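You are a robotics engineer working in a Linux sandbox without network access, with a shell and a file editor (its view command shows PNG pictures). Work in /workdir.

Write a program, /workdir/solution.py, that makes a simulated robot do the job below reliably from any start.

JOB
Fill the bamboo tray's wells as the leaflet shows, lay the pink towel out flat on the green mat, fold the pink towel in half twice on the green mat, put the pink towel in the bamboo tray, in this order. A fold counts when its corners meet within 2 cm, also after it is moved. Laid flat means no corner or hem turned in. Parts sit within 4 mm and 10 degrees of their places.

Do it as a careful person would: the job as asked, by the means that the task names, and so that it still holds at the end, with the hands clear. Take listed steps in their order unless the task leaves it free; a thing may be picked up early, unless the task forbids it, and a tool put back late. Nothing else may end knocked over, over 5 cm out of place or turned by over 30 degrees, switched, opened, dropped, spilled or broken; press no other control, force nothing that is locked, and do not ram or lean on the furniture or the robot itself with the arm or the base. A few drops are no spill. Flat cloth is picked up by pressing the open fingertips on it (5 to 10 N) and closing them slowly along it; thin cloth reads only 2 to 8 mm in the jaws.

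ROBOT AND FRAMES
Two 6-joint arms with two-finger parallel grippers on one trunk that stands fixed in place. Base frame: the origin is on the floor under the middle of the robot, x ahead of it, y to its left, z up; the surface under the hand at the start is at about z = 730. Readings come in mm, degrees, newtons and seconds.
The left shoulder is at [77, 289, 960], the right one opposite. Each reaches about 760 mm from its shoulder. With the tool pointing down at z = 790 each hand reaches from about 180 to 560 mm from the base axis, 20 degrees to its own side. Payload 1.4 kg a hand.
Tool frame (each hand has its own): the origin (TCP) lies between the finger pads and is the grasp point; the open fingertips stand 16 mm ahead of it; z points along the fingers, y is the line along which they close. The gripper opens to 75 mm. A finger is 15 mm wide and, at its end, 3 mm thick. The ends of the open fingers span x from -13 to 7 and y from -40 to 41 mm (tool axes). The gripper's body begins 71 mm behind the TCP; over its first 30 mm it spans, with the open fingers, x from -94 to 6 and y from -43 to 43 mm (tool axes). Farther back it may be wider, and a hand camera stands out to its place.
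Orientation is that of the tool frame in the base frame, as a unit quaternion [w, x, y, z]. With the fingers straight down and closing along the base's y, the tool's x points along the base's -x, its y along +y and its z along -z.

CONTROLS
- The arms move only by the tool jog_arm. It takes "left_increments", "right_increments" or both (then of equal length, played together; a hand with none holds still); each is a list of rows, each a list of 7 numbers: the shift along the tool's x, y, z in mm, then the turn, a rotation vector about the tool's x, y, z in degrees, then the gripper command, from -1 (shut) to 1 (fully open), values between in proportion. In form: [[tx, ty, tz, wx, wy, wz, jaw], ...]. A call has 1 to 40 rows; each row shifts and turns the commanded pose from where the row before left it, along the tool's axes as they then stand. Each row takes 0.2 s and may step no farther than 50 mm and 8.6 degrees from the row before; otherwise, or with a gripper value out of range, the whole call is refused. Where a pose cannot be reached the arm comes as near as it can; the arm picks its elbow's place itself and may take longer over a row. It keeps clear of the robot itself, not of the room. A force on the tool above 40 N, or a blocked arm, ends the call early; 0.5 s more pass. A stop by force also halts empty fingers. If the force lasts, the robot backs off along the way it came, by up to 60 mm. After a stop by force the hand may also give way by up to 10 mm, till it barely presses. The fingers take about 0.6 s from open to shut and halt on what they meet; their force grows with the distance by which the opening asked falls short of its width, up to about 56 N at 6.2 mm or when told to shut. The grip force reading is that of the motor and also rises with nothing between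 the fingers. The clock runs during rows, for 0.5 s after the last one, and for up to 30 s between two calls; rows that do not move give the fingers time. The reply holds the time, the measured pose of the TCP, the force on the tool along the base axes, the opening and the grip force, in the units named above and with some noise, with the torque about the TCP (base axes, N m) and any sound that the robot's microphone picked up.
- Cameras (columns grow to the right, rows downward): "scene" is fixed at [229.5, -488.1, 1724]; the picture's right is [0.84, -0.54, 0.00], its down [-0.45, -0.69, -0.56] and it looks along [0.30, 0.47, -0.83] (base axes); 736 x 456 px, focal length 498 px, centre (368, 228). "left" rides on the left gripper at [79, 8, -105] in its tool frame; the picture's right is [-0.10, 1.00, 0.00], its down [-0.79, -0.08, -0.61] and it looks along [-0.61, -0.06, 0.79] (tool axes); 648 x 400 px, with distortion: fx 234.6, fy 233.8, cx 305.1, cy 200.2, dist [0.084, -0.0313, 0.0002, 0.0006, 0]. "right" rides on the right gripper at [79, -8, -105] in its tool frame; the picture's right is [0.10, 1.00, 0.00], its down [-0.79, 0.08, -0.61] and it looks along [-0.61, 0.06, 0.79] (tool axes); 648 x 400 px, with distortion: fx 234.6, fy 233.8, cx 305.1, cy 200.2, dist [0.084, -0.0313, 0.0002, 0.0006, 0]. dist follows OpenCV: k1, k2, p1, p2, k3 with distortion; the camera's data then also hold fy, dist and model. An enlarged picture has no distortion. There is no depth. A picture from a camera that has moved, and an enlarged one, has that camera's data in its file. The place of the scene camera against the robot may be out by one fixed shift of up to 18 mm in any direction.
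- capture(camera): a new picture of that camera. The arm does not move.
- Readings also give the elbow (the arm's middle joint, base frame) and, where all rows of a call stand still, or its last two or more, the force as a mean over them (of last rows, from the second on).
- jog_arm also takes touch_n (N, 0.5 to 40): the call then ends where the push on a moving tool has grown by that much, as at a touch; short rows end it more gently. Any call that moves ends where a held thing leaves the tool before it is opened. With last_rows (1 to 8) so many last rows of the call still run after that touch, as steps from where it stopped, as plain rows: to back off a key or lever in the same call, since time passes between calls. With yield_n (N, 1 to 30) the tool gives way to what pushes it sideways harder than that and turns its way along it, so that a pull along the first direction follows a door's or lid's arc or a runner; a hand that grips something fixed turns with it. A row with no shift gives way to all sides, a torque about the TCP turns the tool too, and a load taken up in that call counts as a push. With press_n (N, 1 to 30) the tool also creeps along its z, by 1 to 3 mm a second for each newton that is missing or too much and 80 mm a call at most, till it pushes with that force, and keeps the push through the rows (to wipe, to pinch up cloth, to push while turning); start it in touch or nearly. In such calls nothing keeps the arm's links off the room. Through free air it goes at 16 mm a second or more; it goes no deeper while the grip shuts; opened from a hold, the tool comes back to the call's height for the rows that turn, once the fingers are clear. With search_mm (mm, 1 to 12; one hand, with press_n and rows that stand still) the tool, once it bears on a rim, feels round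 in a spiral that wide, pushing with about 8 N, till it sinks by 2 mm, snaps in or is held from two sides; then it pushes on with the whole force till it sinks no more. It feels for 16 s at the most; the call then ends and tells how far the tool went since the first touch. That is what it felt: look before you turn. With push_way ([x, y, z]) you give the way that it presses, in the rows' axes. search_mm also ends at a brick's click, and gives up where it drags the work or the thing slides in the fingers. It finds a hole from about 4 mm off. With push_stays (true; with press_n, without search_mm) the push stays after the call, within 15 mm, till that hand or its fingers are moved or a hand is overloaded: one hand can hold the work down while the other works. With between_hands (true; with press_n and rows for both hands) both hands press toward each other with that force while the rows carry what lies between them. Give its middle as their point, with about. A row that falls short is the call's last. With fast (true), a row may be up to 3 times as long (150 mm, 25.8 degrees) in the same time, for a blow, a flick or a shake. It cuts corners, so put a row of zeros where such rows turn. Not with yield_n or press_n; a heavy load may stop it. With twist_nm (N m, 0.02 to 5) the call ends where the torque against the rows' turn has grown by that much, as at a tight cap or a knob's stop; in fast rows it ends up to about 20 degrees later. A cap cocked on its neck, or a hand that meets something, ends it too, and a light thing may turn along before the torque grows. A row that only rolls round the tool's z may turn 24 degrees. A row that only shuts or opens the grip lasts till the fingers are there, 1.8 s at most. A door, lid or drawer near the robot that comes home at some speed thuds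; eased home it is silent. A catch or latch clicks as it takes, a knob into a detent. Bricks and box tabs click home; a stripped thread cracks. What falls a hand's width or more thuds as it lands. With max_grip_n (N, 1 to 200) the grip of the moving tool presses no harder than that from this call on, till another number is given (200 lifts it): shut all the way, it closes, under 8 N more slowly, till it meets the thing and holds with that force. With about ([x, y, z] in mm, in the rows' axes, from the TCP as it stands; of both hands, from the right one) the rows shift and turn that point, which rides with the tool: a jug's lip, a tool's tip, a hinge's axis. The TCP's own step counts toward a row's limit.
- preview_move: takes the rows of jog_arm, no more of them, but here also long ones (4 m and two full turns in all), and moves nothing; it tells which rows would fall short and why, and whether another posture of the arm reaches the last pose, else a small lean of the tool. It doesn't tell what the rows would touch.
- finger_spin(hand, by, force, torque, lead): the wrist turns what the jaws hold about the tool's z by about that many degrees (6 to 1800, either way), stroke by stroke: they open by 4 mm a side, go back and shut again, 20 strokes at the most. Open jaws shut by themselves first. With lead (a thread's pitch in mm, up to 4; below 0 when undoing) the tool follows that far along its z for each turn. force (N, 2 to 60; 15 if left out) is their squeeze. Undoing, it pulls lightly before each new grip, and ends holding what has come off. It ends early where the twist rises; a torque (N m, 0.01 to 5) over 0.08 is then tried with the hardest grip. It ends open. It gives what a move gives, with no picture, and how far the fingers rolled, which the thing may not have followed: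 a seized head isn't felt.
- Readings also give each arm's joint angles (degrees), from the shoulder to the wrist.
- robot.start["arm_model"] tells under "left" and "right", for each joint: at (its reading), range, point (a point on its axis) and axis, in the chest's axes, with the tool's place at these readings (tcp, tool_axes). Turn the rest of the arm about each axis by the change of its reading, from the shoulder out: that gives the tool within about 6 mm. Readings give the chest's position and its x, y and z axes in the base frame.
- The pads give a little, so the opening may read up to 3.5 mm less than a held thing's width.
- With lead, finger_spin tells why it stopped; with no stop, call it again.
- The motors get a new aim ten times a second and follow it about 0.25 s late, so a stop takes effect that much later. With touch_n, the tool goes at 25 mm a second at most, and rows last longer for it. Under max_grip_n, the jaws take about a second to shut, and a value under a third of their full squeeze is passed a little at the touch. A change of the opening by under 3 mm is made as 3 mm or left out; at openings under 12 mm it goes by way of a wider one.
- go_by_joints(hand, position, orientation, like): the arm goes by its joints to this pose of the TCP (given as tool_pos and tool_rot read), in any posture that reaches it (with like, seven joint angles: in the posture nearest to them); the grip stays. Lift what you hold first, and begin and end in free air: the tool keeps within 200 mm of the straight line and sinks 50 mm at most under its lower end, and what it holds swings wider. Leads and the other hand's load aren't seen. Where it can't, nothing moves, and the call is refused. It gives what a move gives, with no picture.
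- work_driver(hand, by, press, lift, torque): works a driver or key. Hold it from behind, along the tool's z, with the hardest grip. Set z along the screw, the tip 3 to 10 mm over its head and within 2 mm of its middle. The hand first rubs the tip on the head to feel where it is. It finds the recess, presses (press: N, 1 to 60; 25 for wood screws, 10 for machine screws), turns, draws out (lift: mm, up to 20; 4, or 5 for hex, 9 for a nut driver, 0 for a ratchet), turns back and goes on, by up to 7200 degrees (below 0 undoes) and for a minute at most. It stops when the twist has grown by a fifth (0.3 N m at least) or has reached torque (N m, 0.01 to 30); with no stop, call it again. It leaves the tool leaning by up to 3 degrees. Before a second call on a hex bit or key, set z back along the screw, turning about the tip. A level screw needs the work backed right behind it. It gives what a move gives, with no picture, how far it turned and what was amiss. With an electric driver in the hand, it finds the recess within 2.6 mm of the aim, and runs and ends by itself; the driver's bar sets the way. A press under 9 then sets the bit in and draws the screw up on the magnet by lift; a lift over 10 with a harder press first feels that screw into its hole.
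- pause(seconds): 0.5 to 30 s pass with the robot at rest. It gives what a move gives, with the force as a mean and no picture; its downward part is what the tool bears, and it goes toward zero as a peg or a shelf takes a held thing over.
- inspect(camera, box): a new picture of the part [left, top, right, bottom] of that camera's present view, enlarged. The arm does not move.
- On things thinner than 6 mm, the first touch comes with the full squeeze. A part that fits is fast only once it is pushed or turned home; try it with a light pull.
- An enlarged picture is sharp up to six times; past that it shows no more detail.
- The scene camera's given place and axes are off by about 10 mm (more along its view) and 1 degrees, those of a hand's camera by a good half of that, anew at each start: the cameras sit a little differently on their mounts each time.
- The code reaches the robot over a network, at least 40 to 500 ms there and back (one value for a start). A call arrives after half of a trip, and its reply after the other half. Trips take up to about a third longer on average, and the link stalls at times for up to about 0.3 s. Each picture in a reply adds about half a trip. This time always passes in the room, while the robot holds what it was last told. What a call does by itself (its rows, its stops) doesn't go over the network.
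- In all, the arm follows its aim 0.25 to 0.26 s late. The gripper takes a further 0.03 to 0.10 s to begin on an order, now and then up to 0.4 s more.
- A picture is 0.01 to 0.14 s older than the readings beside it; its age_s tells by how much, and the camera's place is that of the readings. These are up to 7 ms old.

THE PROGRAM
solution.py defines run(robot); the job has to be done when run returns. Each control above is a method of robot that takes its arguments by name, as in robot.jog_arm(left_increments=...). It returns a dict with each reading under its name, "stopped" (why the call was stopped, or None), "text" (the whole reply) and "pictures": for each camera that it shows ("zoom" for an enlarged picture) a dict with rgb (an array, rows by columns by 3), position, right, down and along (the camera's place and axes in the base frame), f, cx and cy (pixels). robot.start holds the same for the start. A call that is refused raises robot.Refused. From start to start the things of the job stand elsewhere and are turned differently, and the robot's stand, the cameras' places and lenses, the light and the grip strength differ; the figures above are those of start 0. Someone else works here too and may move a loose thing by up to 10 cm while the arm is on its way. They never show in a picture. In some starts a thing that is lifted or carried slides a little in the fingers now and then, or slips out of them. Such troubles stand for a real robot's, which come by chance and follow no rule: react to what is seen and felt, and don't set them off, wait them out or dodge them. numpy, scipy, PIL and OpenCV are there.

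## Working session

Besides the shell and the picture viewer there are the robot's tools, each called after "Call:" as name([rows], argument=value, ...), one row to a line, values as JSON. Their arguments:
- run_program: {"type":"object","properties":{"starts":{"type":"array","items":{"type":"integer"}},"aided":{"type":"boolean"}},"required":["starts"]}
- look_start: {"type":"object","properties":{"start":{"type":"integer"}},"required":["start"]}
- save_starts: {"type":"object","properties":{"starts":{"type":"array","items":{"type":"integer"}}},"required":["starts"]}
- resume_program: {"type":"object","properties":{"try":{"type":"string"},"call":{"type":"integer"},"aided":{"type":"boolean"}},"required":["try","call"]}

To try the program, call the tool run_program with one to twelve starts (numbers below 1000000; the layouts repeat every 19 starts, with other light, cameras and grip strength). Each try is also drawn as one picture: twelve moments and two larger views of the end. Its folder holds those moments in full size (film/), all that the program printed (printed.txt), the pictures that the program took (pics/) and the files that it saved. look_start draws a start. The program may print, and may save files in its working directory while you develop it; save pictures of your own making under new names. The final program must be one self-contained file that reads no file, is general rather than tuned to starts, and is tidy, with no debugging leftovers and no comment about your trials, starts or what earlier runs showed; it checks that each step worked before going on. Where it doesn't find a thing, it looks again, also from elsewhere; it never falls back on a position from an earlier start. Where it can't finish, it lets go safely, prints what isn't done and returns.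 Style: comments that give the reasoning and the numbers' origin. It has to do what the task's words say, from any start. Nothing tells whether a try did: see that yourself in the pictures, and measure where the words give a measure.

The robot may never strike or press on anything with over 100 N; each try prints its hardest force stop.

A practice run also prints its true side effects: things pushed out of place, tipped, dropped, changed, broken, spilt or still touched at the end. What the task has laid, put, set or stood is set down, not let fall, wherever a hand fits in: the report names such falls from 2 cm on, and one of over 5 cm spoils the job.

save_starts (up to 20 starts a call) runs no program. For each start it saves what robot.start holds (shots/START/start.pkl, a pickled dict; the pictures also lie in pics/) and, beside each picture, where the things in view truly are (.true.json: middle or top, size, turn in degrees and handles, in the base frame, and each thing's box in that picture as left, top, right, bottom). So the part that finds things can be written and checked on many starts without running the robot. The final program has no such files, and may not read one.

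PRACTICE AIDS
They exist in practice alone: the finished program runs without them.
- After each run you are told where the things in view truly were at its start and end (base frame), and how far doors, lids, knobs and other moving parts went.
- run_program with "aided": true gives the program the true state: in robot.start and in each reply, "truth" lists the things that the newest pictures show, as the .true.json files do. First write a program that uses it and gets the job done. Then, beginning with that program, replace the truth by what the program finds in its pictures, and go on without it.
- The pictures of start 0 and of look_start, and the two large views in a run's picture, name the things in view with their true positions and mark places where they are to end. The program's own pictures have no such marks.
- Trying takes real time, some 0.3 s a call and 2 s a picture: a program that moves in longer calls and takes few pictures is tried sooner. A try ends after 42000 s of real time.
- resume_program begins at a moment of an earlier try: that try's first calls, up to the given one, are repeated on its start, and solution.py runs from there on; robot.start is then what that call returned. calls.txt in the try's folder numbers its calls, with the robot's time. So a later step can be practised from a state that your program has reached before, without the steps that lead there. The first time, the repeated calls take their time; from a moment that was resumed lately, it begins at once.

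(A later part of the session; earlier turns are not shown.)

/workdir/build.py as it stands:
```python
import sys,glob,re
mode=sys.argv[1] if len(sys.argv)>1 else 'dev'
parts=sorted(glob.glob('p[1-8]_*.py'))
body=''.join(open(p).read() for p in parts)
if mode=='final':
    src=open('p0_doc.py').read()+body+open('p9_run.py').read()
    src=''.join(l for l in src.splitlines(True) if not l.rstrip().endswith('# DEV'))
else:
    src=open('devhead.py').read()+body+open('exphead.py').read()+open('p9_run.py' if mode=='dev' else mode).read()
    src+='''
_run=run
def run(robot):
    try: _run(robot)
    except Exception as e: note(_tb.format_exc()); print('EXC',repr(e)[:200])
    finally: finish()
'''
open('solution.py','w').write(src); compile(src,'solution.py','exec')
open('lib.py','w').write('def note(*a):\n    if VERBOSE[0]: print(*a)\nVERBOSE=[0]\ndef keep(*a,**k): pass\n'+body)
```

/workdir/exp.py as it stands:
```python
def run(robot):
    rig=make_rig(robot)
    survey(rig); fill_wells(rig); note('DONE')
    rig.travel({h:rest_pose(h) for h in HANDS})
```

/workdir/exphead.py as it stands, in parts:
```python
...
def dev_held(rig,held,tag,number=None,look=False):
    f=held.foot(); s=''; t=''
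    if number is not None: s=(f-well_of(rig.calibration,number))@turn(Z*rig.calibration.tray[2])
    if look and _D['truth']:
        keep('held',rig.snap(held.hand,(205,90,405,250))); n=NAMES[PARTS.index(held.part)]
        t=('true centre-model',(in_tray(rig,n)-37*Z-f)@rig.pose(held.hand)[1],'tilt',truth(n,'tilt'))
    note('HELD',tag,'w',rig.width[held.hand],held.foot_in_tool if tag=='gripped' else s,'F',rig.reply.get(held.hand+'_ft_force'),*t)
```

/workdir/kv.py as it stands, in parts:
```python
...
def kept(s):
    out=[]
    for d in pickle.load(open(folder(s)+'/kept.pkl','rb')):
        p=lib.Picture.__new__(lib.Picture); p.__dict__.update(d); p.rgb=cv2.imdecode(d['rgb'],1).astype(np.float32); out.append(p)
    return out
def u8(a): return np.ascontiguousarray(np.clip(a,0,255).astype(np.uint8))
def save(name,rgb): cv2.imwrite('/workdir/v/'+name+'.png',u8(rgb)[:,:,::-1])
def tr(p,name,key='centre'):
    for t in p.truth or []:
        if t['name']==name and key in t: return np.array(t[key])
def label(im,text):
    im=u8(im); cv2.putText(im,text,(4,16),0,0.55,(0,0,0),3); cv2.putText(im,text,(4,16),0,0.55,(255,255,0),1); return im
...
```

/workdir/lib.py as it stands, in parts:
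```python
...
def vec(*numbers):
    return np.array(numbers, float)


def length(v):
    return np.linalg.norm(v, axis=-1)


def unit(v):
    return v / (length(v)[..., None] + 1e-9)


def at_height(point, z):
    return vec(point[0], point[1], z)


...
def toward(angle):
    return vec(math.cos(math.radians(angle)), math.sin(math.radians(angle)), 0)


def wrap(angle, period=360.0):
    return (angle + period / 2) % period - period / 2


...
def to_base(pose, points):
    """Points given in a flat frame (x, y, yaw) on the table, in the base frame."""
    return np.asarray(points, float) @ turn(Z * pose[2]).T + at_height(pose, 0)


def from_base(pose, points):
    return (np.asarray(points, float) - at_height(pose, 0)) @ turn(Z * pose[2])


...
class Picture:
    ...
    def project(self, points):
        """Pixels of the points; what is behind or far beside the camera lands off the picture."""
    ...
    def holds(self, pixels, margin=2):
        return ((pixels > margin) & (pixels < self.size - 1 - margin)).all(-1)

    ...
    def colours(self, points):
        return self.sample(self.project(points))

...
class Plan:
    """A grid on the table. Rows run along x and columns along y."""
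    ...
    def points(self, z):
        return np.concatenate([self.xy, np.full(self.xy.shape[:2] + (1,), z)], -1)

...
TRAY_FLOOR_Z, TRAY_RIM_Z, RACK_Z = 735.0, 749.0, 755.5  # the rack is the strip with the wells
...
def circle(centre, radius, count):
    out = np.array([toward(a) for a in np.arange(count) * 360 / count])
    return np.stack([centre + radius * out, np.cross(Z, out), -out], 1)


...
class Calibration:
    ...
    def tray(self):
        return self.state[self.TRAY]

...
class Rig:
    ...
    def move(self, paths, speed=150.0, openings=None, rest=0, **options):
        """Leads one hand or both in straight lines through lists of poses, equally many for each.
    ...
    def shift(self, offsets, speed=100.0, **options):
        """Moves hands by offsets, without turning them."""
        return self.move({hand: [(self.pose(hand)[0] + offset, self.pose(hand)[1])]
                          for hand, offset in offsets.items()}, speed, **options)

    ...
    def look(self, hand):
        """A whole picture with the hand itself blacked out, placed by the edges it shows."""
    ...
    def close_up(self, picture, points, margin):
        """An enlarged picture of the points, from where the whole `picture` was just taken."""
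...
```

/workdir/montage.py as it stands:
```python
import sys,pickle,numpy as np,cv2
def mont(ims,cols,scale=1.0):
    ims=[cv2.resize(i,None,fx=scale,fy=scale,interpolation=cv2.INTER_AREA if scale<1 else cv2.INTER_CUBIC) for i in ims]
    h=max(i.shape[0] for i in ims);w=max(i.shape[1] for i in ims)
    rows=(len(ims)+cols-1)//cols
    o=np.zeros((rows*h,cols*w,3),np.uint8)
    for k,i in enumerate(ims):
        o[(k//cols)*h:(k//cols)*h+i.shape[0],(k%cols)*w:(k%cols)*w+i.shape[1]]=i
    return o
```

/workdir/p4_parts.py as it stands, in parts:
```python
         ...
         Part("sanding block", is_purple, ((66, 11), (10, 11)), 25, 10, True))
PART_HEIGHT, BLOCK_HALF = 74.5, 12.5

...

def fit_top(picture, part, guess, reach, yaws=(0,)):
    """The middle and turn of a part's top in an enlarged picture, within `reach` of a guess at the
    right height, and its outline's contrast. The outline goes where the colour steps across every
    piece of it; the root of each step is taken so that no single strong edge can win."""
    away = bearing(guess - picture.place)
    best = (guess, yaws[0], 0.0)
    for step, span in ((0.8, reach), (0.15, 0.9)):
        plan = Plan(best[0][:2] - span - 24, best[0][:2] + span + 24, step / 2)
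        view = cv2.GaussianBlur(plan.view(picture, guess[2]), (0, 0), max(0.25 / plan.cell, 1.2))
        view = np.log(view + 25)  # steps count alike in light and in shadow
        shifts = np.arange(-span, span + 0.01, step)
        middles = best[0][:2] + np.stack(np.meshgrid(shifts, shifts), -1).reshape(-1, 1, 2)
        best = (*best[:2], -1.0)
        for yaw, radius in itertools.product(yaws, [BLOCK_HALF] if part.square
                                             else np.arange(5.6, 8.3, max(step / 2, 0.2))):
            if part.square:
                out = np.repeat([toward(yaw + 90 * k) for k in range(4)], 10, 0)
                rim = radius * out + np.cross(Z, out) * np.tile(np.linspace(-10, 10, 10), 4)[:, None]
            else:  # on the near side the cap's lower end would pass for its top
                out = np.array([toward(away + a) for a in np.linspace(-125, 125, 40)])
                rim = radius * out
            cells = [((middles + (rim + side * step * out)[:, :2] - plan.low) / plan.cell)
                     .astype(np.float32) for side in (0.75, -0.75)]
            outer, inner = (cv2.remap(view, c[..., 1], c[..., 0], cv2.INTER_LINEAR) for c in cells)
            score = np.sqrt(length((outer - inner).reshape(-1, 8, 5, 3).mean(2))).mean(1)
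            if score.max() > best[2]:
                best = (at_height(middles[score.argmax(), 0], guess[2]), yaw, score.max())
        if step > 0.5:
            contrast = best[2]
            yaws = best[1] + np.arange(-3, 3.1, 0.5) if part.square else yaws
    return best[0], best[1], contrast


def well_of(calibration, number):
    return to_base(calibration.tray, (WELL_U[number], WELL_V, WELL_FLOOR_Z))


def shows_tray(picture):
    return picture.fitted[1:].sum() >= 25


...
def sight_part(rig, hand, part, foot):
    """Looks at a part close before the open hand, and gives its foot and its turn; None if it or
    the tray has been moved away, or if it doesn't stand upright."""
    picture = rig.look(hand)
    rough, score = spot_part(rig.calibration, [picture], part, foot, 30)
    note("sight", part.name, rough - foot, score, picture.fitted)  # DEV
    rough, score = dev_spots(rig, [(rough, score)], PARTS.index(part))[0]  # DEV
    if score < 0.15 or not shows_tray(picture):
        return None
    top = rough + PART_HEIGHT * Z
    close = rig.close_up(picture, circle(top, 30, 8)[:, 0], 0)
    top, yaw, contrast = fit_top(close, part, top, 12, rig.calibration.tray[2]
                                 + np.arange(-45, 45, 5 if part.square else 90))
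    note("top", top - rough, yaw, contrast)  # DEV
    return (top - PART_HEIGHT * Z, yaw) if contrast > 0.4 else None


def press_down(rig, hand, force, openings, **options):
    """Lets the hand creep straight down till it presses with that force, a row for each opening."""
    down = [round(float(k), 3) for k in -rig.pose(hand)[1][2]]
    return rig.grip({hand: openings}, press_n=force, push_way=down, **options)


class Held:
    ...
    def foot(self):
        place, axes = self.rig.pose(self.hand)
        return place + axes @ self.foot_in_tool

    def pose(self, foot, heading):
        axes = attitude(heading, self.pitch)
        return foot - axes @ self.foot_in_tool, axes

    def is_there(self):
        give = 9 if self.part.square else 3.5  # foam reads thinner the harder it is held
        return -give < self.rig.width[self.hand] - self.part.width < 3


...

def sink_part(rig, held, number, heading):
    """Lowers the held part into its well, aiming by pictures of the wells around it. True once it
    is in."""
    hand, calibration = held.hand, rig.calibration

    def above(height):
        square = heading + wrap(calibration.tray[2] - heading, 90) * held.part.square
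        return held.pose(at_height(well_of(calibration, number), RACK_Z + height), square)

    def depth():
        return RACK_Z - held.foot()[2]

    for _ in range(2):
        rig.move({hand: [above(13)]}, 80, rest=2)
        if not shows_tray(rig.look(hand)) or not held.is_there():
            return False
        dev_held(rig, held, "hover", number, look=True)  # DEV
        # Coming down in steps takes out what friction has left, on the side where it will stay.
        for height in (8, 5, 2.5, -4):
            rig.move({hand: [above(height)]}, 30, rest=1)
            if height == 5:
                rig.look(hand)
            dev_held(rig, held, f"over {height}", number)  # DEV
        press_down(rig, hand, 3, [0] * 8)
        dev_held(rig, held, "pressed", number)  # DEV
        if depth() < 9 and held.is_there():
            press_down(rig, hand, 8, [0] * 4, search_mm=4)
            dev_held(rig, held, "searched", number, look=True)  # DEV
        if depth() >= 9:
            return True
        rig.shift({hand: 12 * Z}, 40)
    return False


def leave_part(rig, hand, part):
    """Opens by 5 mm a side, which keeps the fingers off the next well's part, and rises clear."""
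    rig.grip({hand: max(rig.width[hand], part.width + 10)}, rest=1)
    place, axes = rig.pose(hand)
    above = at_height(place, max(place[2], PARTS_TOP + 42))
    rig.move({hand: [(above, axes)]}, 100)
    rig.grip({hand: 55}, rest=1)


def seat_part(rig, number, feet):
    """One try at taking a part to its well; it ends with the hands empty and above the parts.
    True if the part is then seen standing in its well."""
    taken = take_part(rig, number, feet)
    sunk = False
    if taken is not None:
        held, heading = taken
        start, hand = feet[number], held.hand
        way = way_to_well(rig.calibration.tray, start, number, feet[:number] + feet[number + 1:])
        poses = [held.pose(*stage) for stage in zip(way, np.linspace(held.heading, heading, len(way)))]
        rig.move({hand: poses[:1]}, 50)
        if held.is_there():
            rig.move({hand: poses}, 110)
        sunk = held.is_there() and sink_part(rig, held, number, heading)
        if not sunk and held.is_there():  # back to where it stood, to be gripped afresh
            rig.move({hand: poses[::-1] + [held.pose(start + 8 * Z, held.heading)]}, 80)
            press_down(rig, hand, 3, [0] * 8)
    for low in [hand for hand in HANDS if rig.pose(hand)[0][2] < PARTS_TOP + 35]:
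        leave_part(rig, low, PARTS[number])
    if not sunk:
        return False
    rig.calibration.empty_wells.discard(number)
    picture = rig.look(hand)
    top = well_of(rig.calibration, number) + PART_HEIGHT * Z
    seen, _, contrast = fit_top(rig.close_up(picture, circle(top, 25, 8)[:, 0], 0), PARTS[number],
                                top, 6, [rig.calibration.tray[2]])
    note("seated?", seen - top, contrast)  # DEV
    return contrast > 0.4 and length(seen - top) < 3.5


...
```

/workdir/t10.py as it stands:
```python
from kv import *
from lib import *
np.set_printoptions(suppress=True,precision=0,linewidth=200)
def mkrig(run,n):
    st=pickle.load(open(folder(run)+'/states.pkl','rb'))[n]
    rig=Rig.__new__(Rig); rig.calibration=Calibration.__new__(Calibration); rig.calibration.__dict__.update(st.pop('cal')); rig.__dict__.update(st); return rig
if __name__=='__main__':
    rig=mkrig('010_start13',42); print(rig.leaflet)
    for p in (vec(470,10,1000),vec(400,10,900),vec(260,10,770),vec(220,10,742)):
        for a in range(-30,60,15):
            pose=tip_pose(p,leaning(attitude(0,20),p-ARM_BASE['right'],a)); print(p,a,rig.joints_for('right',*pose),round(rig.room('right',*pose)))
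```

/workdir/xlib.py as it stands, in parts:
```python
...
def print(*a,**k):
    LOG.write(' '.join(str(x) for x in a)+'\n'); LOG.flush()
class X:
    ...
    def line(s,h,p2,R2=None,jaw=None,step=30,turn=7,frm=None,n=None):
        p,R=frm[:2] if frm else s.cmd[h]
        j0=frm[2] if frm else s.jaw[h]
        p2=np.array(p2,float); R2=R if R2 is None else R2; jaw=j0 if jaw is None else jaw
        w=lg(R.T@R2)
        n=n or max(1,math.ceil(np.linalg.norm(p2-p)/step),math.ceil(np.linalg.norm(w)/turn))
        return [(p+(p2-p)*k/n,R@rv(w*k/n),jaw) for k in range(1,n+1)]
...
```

View /workdir/v/a.png

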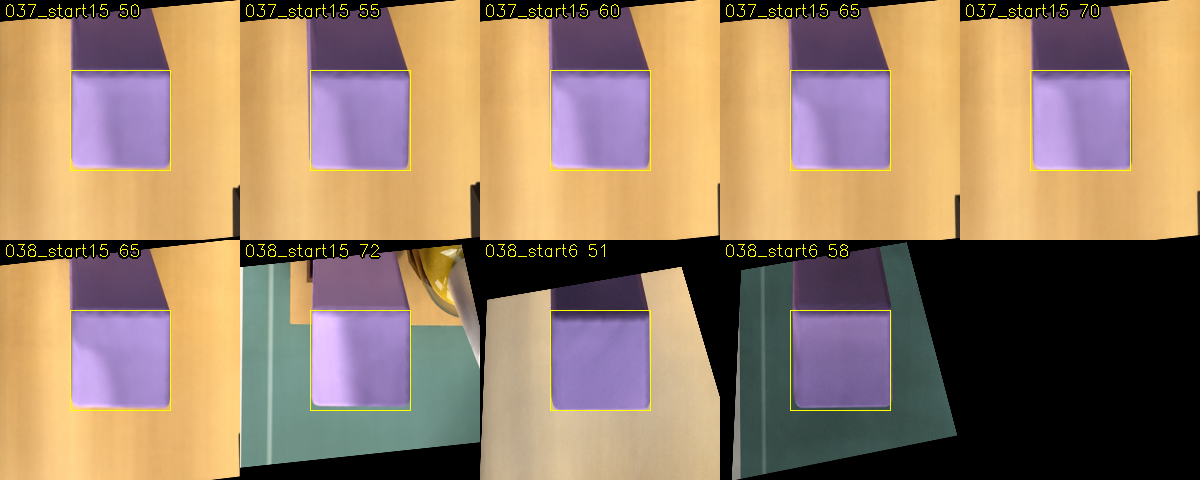

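```bash
cd /workdir && python - <<'E'
s=open('p4_parts.py').read()
a=s.index('def fit_top('); b=s.index('def well_of(')
s=s[:a]+'''def fit_top(picture, part, guess, reach, yaws=(0,)):
    """The middle and turn of a part's top in an enlarged picture, within `reach` of a guess at the
    right height, and its outline's contrast: 0.5 or more for a true top. The outline goes where
    the colour steps across each of its eight pieces and not along them; the root of each step is
    taken so that no single strong edge can win."""
    best = (guess, yaws[0], 0.0)
    for step, span in ((0.8, reach), (0.15, 0.9)):
        plan = Plan(best[0][:2] - span - 24, best[0][:2] + span + 24, step / 2)
        view = plan.view(picture, guess[2])
        view[~picture.holds(picture.project(plan.points(guess[2])))] = np.nan
        view = cv2.GaussianBlur(view, (0, 0), max(0.25 / plan.cell, 1.2))
        view = np.log(view + 25)  # steps count alike in light and in shadow
        shifts = np.arange(-span, span + 0.01, step)
        middles = best[0][:2] + np.stack(np.meshgrid(shifts, shifts), -1).reshape(-1, 1, 2)

        def steps(rim, way):
            cells = [((middles + (rim + side * step * way)[:, :2] - plan.low) / plan.cell)
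                     .astype(np.float32) for side in (0.75, -0.75)]
            outer, inner = (cv2.remap(view, c[..., 1], c[..., 0], cv2.INTER_LINEAR) for c in cells)
            return np.nan_to_num(outer - inner).reshape(-1, 8, 5, 3)

        best = (*best[:2], -1.0)
        radii = np.arange(*(11.7, 12.6) if part.square else (5.6, 8.3), max(step / 2, 0.2))
        for yaw, radius in itertools.product(yaws, radii):
            if part.square:
                out = np.repeat([toward(yaw + 90 * k) for k in range(4)], 10, 0)
                rim = radius * out + np.cross(Z, out) * np.tile(np.linspace(-10, 10, 10), 4)[:, None]
            else:
                out = np.array([toward(angle) for angle in range(0, 360, 9)])
                rim = radius * out
            across, along = length(steps(rim, out).mean(2)), length(steps(rim, np.cross(Z, out)))
            score = np.sqrt(np.maximum(across - along.mean(2), 0)).mean(1)
            if score.max() > best[2]:
                best = (at_height(middles[score.argmax(), 0], guess[2]), yaw, score.max())
        if step > 0.5:
            contrast = best[2]
            yaws = best[1] + np.arange(-3, 3.1, 0.5) if part.square else yaws
    return best[0], best[1], contrast


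'''+s[b:]
s=s.replace("PART_HEIGHT, BLOCK_HALF = 74.5, 12.5","PART_HEIGHT = 74.0")
s=s.replace("close = rig.close_up(picture, circle(top, 30, 8)[:, 0], 0)","close = rig.close_up(picture, circle(top, 36, 8)[:, 0], 0)")
a=s.index('def sink_part('); b=s.index('def leave_part(')
s=s[:a]+'''def sink_part(rig, held, number, heading):
    """Lowers the held part into its well, aiming by pictures of the wells around it. True once it
    is in. A well leaves 1.5 mm all round. The pads centre the part between them but not along
    them, so a part that lands on the rim is tried again a step farther along."""
    hand, calibration = held.hand, rig.calibration

    def above(height, along):
        square = heading + wrap(calibration.tray[2] - heading, 90) * held.part.square
        return held.pose(at_height(well_of(calibration, number), RACK_Z + height)
                         + along * toward(square), square)

    rig.move({hand: [above(13, 0)]}, 80, rest=2)
    for along in (0, -2.3, 2.3, -4.6, 4.6, -7, 7):
        if not shows_tray(rig.look(hand)) or not held.is_there():
            return False
        dev_held(rig, held, "hover", number, look=True)  # DEV
        # Coming down in steps takes out what friction has left, on the side where it will stay.
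        for height in (8, 5, 2.5, -4):
            rig.move({hand: [above(height, along)]}, 30, rest=1)
            if height == 5:
                rig.look(hand)
            dev_held(rig, held, f"over {height}", number)  # DEV
        press_down(rig, hand, 3, [0] * 10)
        dev_held(rig, held, f"pressed {along}", number)  # DEV
        if RACK_Z - held.foot()[2] >= 8:
            return held.is_there()
        rig.shift({hand: 13 * Z}, 40, rest=1)
    return False


'''+s[b:]
s=s.replace("return (top - PART_HEIGHT * Z, yaw) if contrast > 0.4 else None","return (top - PART_HEIGHT * Z, yaw) if contrast > 0.42 else None")
s=s.replace("return contrast > 0.4 and length(seen - top) < 3.5","return contrast > 0.35 and length(seen - top) < 3.5")
open('p4_parts.py','w').write(s)
E
python build.py exp.py && python t23.py | grep -v ^035
```

```text
0 22 median [-0.1  0.4  0.8] sd [4.6 1.3 0.2] minc 0.31
1 26 median [0.5 0.5 0.8] sd [1.5 1.4 0.2] minc 0.35
2 30 median [1.  0.6 0.8] sd [6.6 3.6 0.3] minc 0.07
3 7 median [0.1 0.7 0.9] sd [0.4 0.4 0. ] minc 0.82
4 9 median [0.1 0.1 0.6] sd [0.5 0.3 0. ] minc 0.55
```

Call:
run_program(starts=[28,8,12], aided=true)

```text
start 28: the program ran to its end; ended at 234 s after 186 calls; force stops 0; side effects: none; picture: runs/039_start28/film.png
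truly, at the start (base frame, mm): base coat bottle middle [435.0, -355.0, 772.0], turned -90.0 degrees; colour coat bottle middle [370.0, -305.0, 772.0], turned -90.0 degrees; gloss coat bottle middle [305.0, -255.0, 772.0], turned -90.0 degrees; nail oil bottle middle [440.0, -255.0, 772.0], turned -90.0 degrees; sanding block middle [300.0, -353.0, 772.0], turned -90.0 degrees; pink towel middle [430.0, 200.0, 755.0], its own corners [[479.0, 296.0, 733.0], [383.0, 202.0, 733.0], [327.0, 128.0, 733.0], [563.0, 257.0, 733.0]], 27% lying open; green mat top [510.0, 15.0, 730.0], turned 90.0 degrees; bamboo tray top [373.0, -305.0, 735.0], turned -90.0 degrees; swatch stick middle [474.0, -518.0, 748.0], turned 89.0 degrees; swatch stick middle [508.0, -518.0, 748.0], turned 90.0 degrees; bamboo tray middle [400.0, -305.0, 743.0], turned -90.0 degrees; swatch stick middle [541.0, -518.0, 748.0], turned 91.0 degrees; stick rest middle [560.0, -520.0, 737.0], turned -90.0 degrees; swatch stick middle [579.0, -518.0, 748.0], turned 89.0 degrees; swatch stick middle [613.0, -518.0, 748.0], turned 90.0 degrees
truly, at the end (base frame, mm): base coat bottle middle [533.0, -228.0, 775.0], turned -90.0 degrees; colour coat bottle middle [533.0, -269.0, 775.0], turned -90.0 degrees; gloss coat bottle middle [323.0, -260.0, 749.0], turned -89.0 degrees; nail oil bottle middle [432.0, -250.0, 772.0], turned -105.0 degrees; sanding block middle [296.0, -353.0, 772.0], turned -90.0 degrees; pink towel middle [430.0, 200.0, 755.0], its own corners [[479.0, 296.0, 733.0], [383.0, 202.0, 733.0], [327.0, 128.0, 733.0], [563.0, 257.0, 733.0]], 27% lying open; green mat top [510.0, 15.0, 730.0], turned 90.0 degrees; bamboo tray top [369.0, -305.0, 735.0], turned -90.0 degrees; bamboo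 tray middle [396.0, -305.0, 743.0], turned -90.0 degrees; swatch stick middle [474.0, -518.0, 748.0], turned 89.0 degrees; swatch stick middle [508.0, -518.0, 748.0], turned 90.0 degrees; swatch stick middle [541.0, -518.0, 748.0], turned 91.0 degrees; swatch stick middle [579.0, -518.0, 748.0], turned 89.0 degrees; stick rest middle [560.0, -520.0, 737.0], turned -90.0 degrees; swatch stick middle [613.0, -518.0, 748.0], turned 90.0 degrees; leaflet middle [716.0, -114.0, 863.0], turned -92.0 degrees
EXC Trouble('the gloss coat does not go into its well')

start 8: the program ran to its end; ended at 581 s after 354 calls; force stops 0; side effects: none; picture: runs/039_start8/film.png
truly, at the start (base frame, mm): base coat bottle middle [435.0, -128.0, 772.0], turned 161.0 degrees; colour coat bottle middle [504.0, -83.0, 772.0], turned 161.0 degrees; gloss coat bottle middle [572.0, -37.0, 772.0], turned 161.0 degrees; nail oil bottle middle [528.0, -165.0, 772.0], turned 161.0 degrees; sanding block middle [481.0, -1.0, 772.0], turned 161.0 degrees; pink towel middle [535.0, 327.0, 752.0], its own corners [[610.0, 407.0, 733.0], [486.0, 353.0, 734.0], [418.0, 314.0, 733.0], [691.0, 312.0, 734.0]], 29% lying open; green mat top [560.0, 115.0, 730.0], turned 90.0 degrees; bamboo tray top [503.0, -86.0, 735.0], turned 161.0 degrees; swatch stick middle [524.0, -418.0, 748.0], turned 89.0 degrees; swatch stick middle [558.0, -418.0, 748.0], turned 90.0 degrees; swatch stick middle [591.0, -418.0, 748.0], turned 91.0 degrees; stick rest middle [610.0, -420.0, 737.0], turned -90.0 degrees; swatch stick middle [629.0, -418.0, 748.0], turned 89.0 degrees; bamboo tray middle [494.0, -111.0, 743.0], turned 161.0 degrees; fan stand middle [575.0, -635.0, 762.0],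 turned -90.0 degrees; swatch stick middle [663.0, -418.0, 748.0], turned 90.0 degrees
truly, at the end (base frame, mm): base coat bottle middle [524.0, -264.0, 775.0], turned 158.0 degrees; colour coat bottle middle [487.0, -252.0, 775.0], turned 161.0 degrees; gloss coat bottle middle [449.0, -238.0, 775.0], turned 160.0 degrees; nail oil bottle middle [411.0, -227.0, 775.0], turned 162.0 degrees; sanding block middle [360.0, -210.0, 770.0], turned 161.0 degrees; pink towel middle [535.0, 327.0, 752.0], its own corners [[610.0, 407.0, 733.0], [486.0, 353.0, 734.0], [418.0, 314.0, 733.0], [691.0, 312.0, 734.0]], 29% lying open; green mat top [560.0, 115.0, 730.0], turned 90.0 degrees; bamboo tray top [503.0, -86.0, 735.0], turned 161.0 degrees; bamboo tray middle [494.0, -111.0, 743.0], turned 161.0 degrees; swatch stick middle [524.0, -418.0, 748.0], turned 89.0 degrees; swatch stick middle [558.0, -418.0, 748.0], turned 90.0 degrees; swatch stick middle [591.0, -418.0, 748.0], turned 91.0 degrees; stick rest middle [610.0, -420.0, 737.0], turned -90.0 degrees; swatch stick middle [629.0, -418.0, 748.0], turned 89.0 degrees; swatch stick middle [663.0, -418.0, 748.0], turned 90.0 degrees; swatch stick middle [696.0, -418.0, 748.0], turned 91.0 degrees
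EXC Trouble('the sanding block does not go into its well')

start 12: the program ran to its end; ended at 188 s after 152 calls; force stops 0; side effects: none; picture: runs/039_start12/film.png
truly, at the start (base frame, mm): base coat bottle middle [448.0, -383.0, 772.0], turned -88.0 degrees; colour coat bottle middle [381.0, -336.0, 772.0], turned -88.0 degrees; gloss coat bottle middle [314.0, -289.0, 772.0], turned -88.0 degrees; nail oil bottle middle [449.0, -283.0, 772.0], turned -88.0 degrees; sanding block middle [313.0, -387.0, 772.0], turned -88.0 degrees; pink towel middle [432.0, 149.0, 752.0], its own corners [[501.0, 236.0, 733.0], [386.0, 165.0, 733.0], [324.0, 108.0, 734.0], [585.0, 154.0, 733.0]], 28% lying open; green mat top [510.0, -35.0, 730.0], turned 90.0 degrees; bamboo tray top [385.0, -336.0, 735.0], turned -88.0 degrees; bamboo tray middle [411.0, -335.0, 743.0], turned -88.0 degrees; swatch stick middle [474.0, -568.0, 748.0], turned 89.0 degrees; leaflet middle [742.0, -97.0, 863.0], turned -78.0 degrees; swatch stick middle [508.0, -568.0, 748.0], turned 90.0 degrees
truly, at the end (base frame, mm): base coat bottle middle [545.0, -251.0, 775.0], turned -88.0 degrees; colour coat bottle middle [546.0, -291.0, 775.0], turned -87.0 degrees; gloss coat bottle middle [546.0, -331.0, 775.0], turned -87.0 degrees; nail oil bottle middle [550.0, -372.0, 775.0], turned -88.0 degrees; sanding block middle [551.0, -409.0, 775.0], turned -88.0 degrees; pink towel middle [432.0, 149.0, 752.0], its own corners [[501.0, 236.0, 733.0], [386.0, 165.0, 733.0], [324.0, 108.0, 734.0], [585.0, 154.0, 733.0]], 28% lying open; green mat top [510.0, -35.0, 730.0], turned 90.0 degrees; bamboo tray top [385.0, -336.0, 735.0], turned -88.0 degrees; bamboo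 tray middle [411.0, -335.0, 743.0], turned -88.0 degrees; swatch stick middle [474.0, -568.0, 748.0], turned 89.0 degrees; swatch stick middle [508.0, -568.0, 748.0], turned 90.0 degrees; swatch stick middle [541.0, -568.0, 748.0], turned 91.0 degrees; stick rest middle [560.0, -570.0, 737.0], turned -90.0 degrees; swatch stick middle [579.0, -568.0, 748.0], turned 89.0 degrees
```

```bash
cd /workdir && for s in 28 8 12; do ./lg 039_start$s 'plan|HELD (pr)|seated|Trouble' 120 | cut -d' ' -f2- | tr '\n' '|' | cut -c1-1500; echo; done; cat t19.py | head -30
```

```text
30s plan base coat right 14.9 5.0 0|54s HELD pressed 0 w 15.6 [-0.7 -1.1  0.9] F [1.4, -0.3, 0.1]|58s seated? [0.5 0.6 0. ] 0.9372361|62s plan colour coat right -0.0 5.0 0|86s HELD pressed 0 w 15.6 [-0.8 -0.   1.8] F [-0.9, -0.8, 0.8]|90s seated? [1.4 0.4 0. ] 1.0503404|94s plan gloss coat right -0.0 5.0 0|117s HELD pressed 0 w 15.4 [-0.8 -1.2 10.7] F [-3.8, 0.4, 4.2]|127s HELD pressed -2.3 w 15.4 [-0.1 -0.8 10.1] F [-5.7, 0.4, 2.3]|138s HELD pressed 2.3 w 15.4 [-0.1  0.  11.5] F [2.4, -0.1, 7.6]|148s HELD pressed -4.6 w 15.4 [-0.1 -2.3 11.2] F [-0.5, 0.8, 3.3]|159s HELD pressed 4.6 w 15.4 [ 0.3  0.  11. ] F [-6.2, 0.7, 4.9]|171s HELD pressed -7 w 15.4 [-0.5 -3.7 11.1] F [-1.5, 0.4, 3.6]|182s HELD pressed 7 w 15.4 [ 0.1 -0.1 10.2] F [-5.1, 0.3, 3.9]|201s plan gloss coat right -0.2 5.0 0|214s plan gloss coat right -0.4 5.0 0|222s plan gloss coat right -0.3 5.0 0|231s plan gloss coat right -0.4 5.0 0|   raise Trouble(f"the {part.name} does not go into its well")|the gloss coat does not go into its well|

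39s plan base coat right 11.5 5.0 0|72s HELD pressed 0 w 15.6 [1.8 2.  1.4] F [-0.5, -0.3, 1.7]|77s seated? [-0.2  0.9  0. ] 0.70026445|82s plan colour coat right -18.5 5.0 0|116s HELD pressed 0 w 15.6 [0.4 0.5 1. ] F [-0.6, 0.1, 1.6]|121s seated? [ 2.  -0.2  0. ] 1.0228171|127s plan gloss coat right 11.6 30.0 0|158s HELD pressed 0 w 15.6 [ 0.7  0.3 13.8] F [-4.5, -0.8, 3.6]|172s HELD pressed -2.3 w 15.6 [ 0.7  1.  14.1] F [-3.6, -0.4, 5.7]|185s HELD pressed 2.3 w 15.6 [-0.2 -0.1 13.9] F [-4.8, -0.3, 7.3]|198s HELD pressed -4.6 w 15.6 [ 2.9  2.8 -3.2] F [-0.8, 0.1, 3.3]|204s seated? [3.6 0.8 0. ] 1.0648084|214s plan gloss coat right -3.3 5.0 0|245s HELD pressed 0 w 15.6 [-1.6 -0.1  0.9] F [0.2, 0.0, 0.3]|250s seated? [1.7 0.8 0. ] 1.0267438|255s plan nail oil right -3.2 5.0 0|286s HELD pressed 0 w 15.6 [-0.6  1.4  2.5] F [-0.1, 0.7, 0.8]|290s seated? [ 2.  -0.6  0. ] 0.8670996|296s plan sanding block right -18.4 20.0 0.0|301s plan sanding block right -18.4 15.0 0.0|335s HELD pressed 0 w 20.4 [-3.6  0.2 14.5] F [0.3, -0.9, 4.2]|349s HELD pressed -2.3 w 20.4 [-0.6  0.8 13. ] F [-0.8, 0.2, 4.0]|362s HELD pressed 2.3 w 20.4 [-3.7  0.8 11.2] F [0.4, -0.2, 4.5]|376s HELD pressed -4.6 w 20.4 [ 5.5 -0.  13.8] F [-1.4, 0.1, 4.8]|389s HELD pressed 4.6 w 20.4 [-7.  -0.9 10.4] F [0.2, 0.2, 3.6]|403s HELD pressed -7 w 20.4 [ 5.1 -0.2 13.5] F [0.2, -1.5, 5.1]|417s HELD pressed 7 w 20.4 [-7.5  0.7  9. ] F [0.2, 0.3, 5.1]|422s seated? [-1.4 -0.   0. ] 0.34792277|432s plan sanding block right

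27s plan base coat right 1.7 5.0 0|52s HELD pressed 0 w 15.6 [-0.7 -1.3  2.1] F [-5.2, 0.3, 0.3]|56s seated? [1.1 0.7 0. ] 0.8418339|60s plan colour coat right 1.8 5.0 0|83s HELD pressed 0 w 15.6 [-1.  -0.2  5.8] F [0.0, -0.6, 1.5]|87s seated? [1.4 0.8 0. ] 0.87390625|91s plan gloss coat right 1.7 5.0 0|114s HELD pressed 0 w 15.6 [ 0.6 -1.1 -0.1] F [0.3, 0.2, 0.5]|119s seated? [-1.2  0.7  0. ] 1.1204072|122s plan nail oil right -13.4 5.0 0|147s HELD pressed 0 w 15.6 [-0.9 -0.6  2.9] F [-2.7, 0.7, 0.4]|151s seated? [1.4 0.4 0. ] 0.8252176|155s plan sanding block right 1.6 10.0 0.0|180s HELD pressed 0 w 20.0 [-0.1 -0.9 -0.9] F [1.2, 0.6, 5.8]|184s seated? [0.5 0.9 0. ] 0.713228|

from t10 import *
import time
L=pickle.load(open('layouts.pkl','rb'))
names=['base coat bottle','colour coat bottle','gloss coat bottle','nail oil bottle','sanding block']
UV=[(50,35),(0,-30),(-50,-95),(-50,40),(48,-100)]
LAY={0:(560,65,450,-255,-90),1:(460,165,350,-155,-90),2:(510,-35,400,-355,-90),3:(560,-35,450,-355,-90),4:(510,15,425,-244,-175),5:(560,-35,508,-296,-175),6:(610,-35,500,-355,-90),7:(560,65,455,-206,-76),8:(560,115,494,-111,161),9:(510,15,400,-305,-90),10:(460,65,350,-255,-90),11:(510,115,400,-205,-90),12:(510,-35,411,-335,-88),14:(510,165,400,-155,-90),17:(560,15,450,-305,-90)}
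def fake(n):
    rig=mkrig('026_start15',127); c=rig.calibration; c.state[:36]=0; m=LAY[n]; c.state[36:42]=(m[0],m[1],0,*m[2:]); c.empty_wells=set(range(5))
    lf=L[n].get('leaflet'); rig.leaflet=to_base((*lf['centre'][:2],lf['yaw']+90),(-96+40,0,0))+Z*(lf['yaw']+90) if lf else None
    return rig
if __name__=='__main__':
  for n in LAY:
    rig=fake(n); c=rig.calibration; feet=[to_base(c.tray,(*uv,735)) for uv in UV]; s=f'{n} lf{rig.leaflet}'; t=time.time()
    for k in range(5):
        rig.standing=[(*from_base(c.tray,f)[:2],18,18) for f in feet]
        try:
            h,ax,spin=plan_grasp(rig,k,feet,c.tray[2]); w=way_to_well(c.tray,feet[k],k,feet[:k]+feet[k+1:])
            s+=f' | {h[0]} h{bearing(-ax[:,0]):.0f} p{math.degrees(math.asin(-ax[2,0])):.0f} s{spin:.0f} n{len(w)}'
        except Trouble as e: s+=' | X'
        feet[k]=well_of(c,k)
    print(s,round(time.time()-t,1))
```

```bash
cd /workdir
./lg 039_start28 'HELD|sight|top |centre' 170 | sed -n 21,48p; python kv.py 039_start28 | tr ' ' '\n' | sed -n 28,70p | tr '\n' ' '
```

```text
#79 96s sight gloss coat [0. 0. 0.] 0.5 [67 54  5]
#80 96s top [ 0.7  1.3 74. ] -135.1 0.92338014
#82 99s centre [46 33  0] [ 0.1 -1.3  0.5]
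#84 101s HELD gripped w 15.6 [ 3.   0.  65.4] F [-2.1, -0.3, 0.1] true centre-model [-1.  -1.1  0.1] tilt 0
#89 108s HELD hover w 15.4 [ 0.3 -3.5 31.9] F [-5.9, 0.3, 0.0] true centre-model [-1.5 -0.1 12.1] tilt 1
#90 110s HELD over 8 w 15.4 [ 1.1 -1.  25.4] F [-5.4, 0.0, -1.8]
#92 112s HELD over 5 w 15.4 [-0.1 -1.5 20.4] F [0.0, 0.2, 0.0]
#93 113s HELD over 2.5 w 15.4 [-0.1 -0.5 19.3] F [-1.5, 0.0, -0.2]
#94 114s HELD over -4 w 15.4 [-0.6 -1.1 13.5] F [-0.5, -0.5, 1.2]
#95 117s HELD pressed 0 w 15.4 [-0.8 -1.2 10.7] F [-3.8, 0.4, 4.2]
#98 118s HELD hover w 15.4 [-0.5 -0.5 20.7] F [-2.6, -0.6, -1.8] true centre-model [-1.4 -0.  12.8] tilt 1
#99 120s HELD over 8 w 15.4 [ 0.  -2.2 22.5] F [5.7, -0.3, -1.2]
#101 121s HELD over 5 w 15.4 [-0.3 -1.6 20.6] F [1.2, -0.3, -1.7]
#102 122s HELD over 2.5 w 15.4 [-0.  -1.3 20.1] F [3.8, 0.3, -0.2]
#103 124s HELD over -4 w 15.4 [ 0.2 -0.8 16.3] F [-0.9, 0.5, 1.0]
#104 127s HELD pressed -2.3 w 15.4 [-0.1 -0.8 10.1] F [-5.7, 0.4, 2.3]
#107 128s HELD hover w 15.4 [-0.1 -0.5 19.5] F [3.6, 0.0, -2.6] true centre-model [-1.5  0.4 11.6] tilt 1
#108 130s HELD over 8 w 15.4 [-0.4  0.  22.7] F [-1.3, -1.0, -1.0]
#110 132s HELD over 5 w 15.4 [-0.1  1.1 26.4] F [-6.1, 0.6, -0.9]
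#111 133s HELD over 2.5 w 15.4 [-0.4 -0.  20.7] F [0.1, -0.3, 0.2]
#112 135s HELD over -4 w 15.4 [-0.1 -0.  14.5] F [-5.8, 0.1, 1.2]
#113 138s HELD pressed 2.3 w 15.4 [-0.1  0.  11.5] F [2.4, -0.1, 7.6]
#116 139s HELD hover w 15.4 [-0.4  0.  16.6] F [-0.1, 0.0, -2.3] true centre-model [-1.1  0.1 11.7] tilt 2
#117 141s HELD over 8 w 15.4 [ 0.   0.2 23.3] F [-0.1, 0.1, -1.8]
#119 142s HELD over 5 w 15.4 [-0.3  1.  24.2] F [-3.2, 0.4, -1.1]
#120 144s HELD over 2.5 w 15.4 [-0.3 -1.9 19.2] F [2.8, 0.7, 1.1]
#121 146s HELD over -4 w 15.4 [ 0.2 -2.2 13.9] F [-1.9, 0.8, 0.5]
#122 148s HELD pressed -4.6 w 15.4 [-0.1 -2.3 11.2] F [-0.5, 0.8, 3.3]
27:look#74 28:close#75 29:look#77 30:look#79 31:close#80 32:look#82 33:held#84 34:look#88 35:held#89 36:look#92 37:look#97 38:held#98 39:look#101 40:look#106 41:held#107 42:look#110 43:look#115 44:held#116 45:look#119 46:look#124 47:held#125 48:look#128 49:look#133 50:held#134 51:look#137 52:look#142 53:held#143 54:look#146 55:look#157 56:look#159 57:look#161 58:close#162 59:look#167 60:look#169 61:look#171 62:close#172 63:look#174 64:look#176 65:look#178 66:close#179 67:look#181 68:look#183 69:look#185 
```

```bash
cd /workdir && ./lg 039_start8 'HELD (gr|ho|pr)' 170 | grep -v 'pressed 0 w 15' | cut -d' ' -f1,4- | sed -n '5,9p;15,26p' | cut -c1-130; python - <<'E'
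from kv import *
A=kept('039_start28'); B=kept('039_start8')
hb=[i for i,p in enumerate(B) if p.tag=='held']; print([(i,B[i].n) for i in hb])
sel=[A[33],A[35],A[38]]+[p for p in A if p.tag=='held'][:2]+[[p for p in A if p.tag=='held'][3]]+[B[hb[k]] for k in (4,5,13,14,15,17)]
save('a',mont([label(cv2.resize(p.rgb,None,fx=330/p.rgb.shape[1],fy=330/p.rgb.shape[1],interpolation=cv2.INTER_AREA),f'#{p.n}') for p in sel],4))
E
```

```text
#85 gripped w 15.6 [30.5  0.  55.4] F [-4.6, -2.9, -0.2] true centre-model [-4.9  1.7 -1.8] tilt 1
#90 hover w 15.6 [ 2.2  1.5 32. ] F [2.4, 1.7, -1.2] true centre-model [-6.2  0.5  0.1] tilt 0
#99 hover w 15.6 [-4.1 -1.7 26.9] F [-0.1, -0.1, -2.9] true centre-model [-5.2 -0.3 -0.5] tilt 1
#105 pressed -2.3 w 15.6 [ 0.7  1.  14.1] F [-3.6, -0.4, 5.7]
#108 hover w 15.6 [-1.4 -0.9 25. ] F [1.0, -0.4, -2.5] true centre-model [-5.8 -0.6 -0. ] tilt 1
#165 gripped w 15.6 [ 3.   0.  65.1] F [1.9, 0.3, 2.6] true centre-model [-1.6  1.5  0.1] tilt 0
#170 hover w 15.6 [-1.6 -0.4 31.8] F [3.7, 0.5, -1.3] true centre-model [-1.6  0.   2. ] tilt 1
#195 gripped w 20.4 [11.9  0.  62.1] F [5.1, 2.5, 3.3] true centre-model [ 1.9  0.2 -1.5] tilt 0
#200 hover w 20.1 [-0.7 -3.9 31.5] F [2.9, 1.2, -0.1] true centre-model [ 2.6 -1.2 -2.3] tilt 0
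#206 pressed 0 w 20.4 [-3.6  0.2 14.5] F [0.3, -0.9, 4.2]
#209 hover w 20.1 [-2.2  2.3 26.6] F [-0.1, 0.0, -2.1] true centre-model [ 4.1 -0.4 -3.6] tilt 5
#215 pressed -2.3 w 20.4 [-0.6  0.8 13. ] F [-0.8, 0.2, 4.0]
#218 hover w 20.4 [ 0.5  0.  26.1] F [2.3, 0.6, -1.5] true centre-model [ 4.8 -0.9 -5.4] tilt 11
#224 pressed 2.3 w 20.4 [-3.7  0.8 11.2] F [0.4, -0.2, 4.5]
#227 hover w 20.1 [-3.9  1.3 22.3] F [-0.3, 1.0, -2.4] true centre-model [ 4.6 -0.2 -6.1] tilt 12
#233 pressed -4.6 w 20.4 [ 5.5 -0.  13.8] F [-1.4, 0.1, 4.8]
#236 hover w 20.4 [ 4.  -0.6 26. ] F [0.8, -0.5, -2.7] true centre-model [ 5.4 -0.8 -6.6] tilt 13
[(13, 33), (15, 38), (23, 60), (25, 65), (33, 85), (35, 90), (38, 99), (41, 108), (44, 117), (53, 140), (55, 145), (63, 165), (65, 170), (75, 195), (77, 200), (80, 209), (83, 218), (86, 227), (89, 236), (92, 245), (95, 254), (106, 279), (108, 284), (117, 308), (119, 313), (128, 335), (134, 351)]
```

View /workdir/v/a.png

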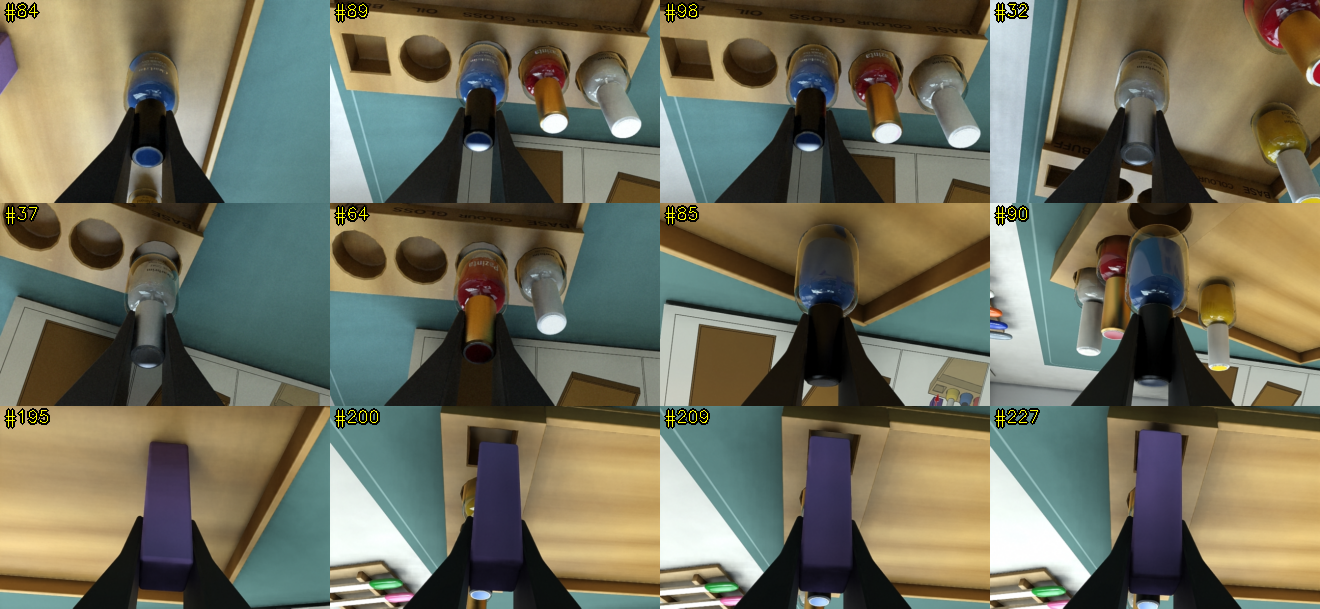

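```bash
cd /workdir && cat > t26.py <<'E'
from kv import *
from lib import *
np.set_printoptions(suppress=True,precision=1,linewidth=200)
NAMES=['base coat bottle','colour coat bottle','gloss coat bottle','nail oil bottle','sanding block']
def held_cases(pat=('runs/03[789]_*','runs/04*')):
    out=[]
    for f in sorted(sum([glob.glob(p) for p in pat],[])):
        try: K=kept(f.split('/')[1])
        except Exception: continue
        for i,p in enumerate(K):
            if p.tag!='held': continue
            T=[t for t in p.truth if t['name']=='bamboo tray' and 'centre' in t][0]
            tp=vec(*T['centre'][:2],T['yaw']); tray=p.state[39:42]
            cs=[to_base(tray,from_base(tp,tr(p,n))) for n in NAMES]; k=int(np.argmin([length(c+30*Z-p.tool[0]) for c in cs]))
            out.append((f[5:],p.n,p,k,cs[k]-37*Z,int(tr(p,NAMES[k],'tilt'))))
    return out
if __name__=='__main__':
    C=held_cases(); ims=[]
    for k in range(4):
        mine=[c for c in C if c[3]==k]; idx=np.linspace(0,len(mine)-1,6).astype(int)
        for j in idx:
            f,n,p,k,foot,tilt=mine[j]; fw=unit(-p.tool[1][:,0]*(1,1,0)); side=np.cross(Z,fw)
            h,w=np.mgrid[-40:90:0.4,-36:36:0.4]
            im=u8(p.colours(foot+h[...,None]*Z+w[...,None]*side))
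            for z in(0,74): cv2.line(im,(0,int((z+40)/.4)),(12,int((z+40)/.4)),(255,255,0),1)
            ims.append(label(im,f'{f[:3]}.{f[9:]} {n}'))
    save('a',mont(ims,8))
E
python t26.py
```

```text
(no output)
```

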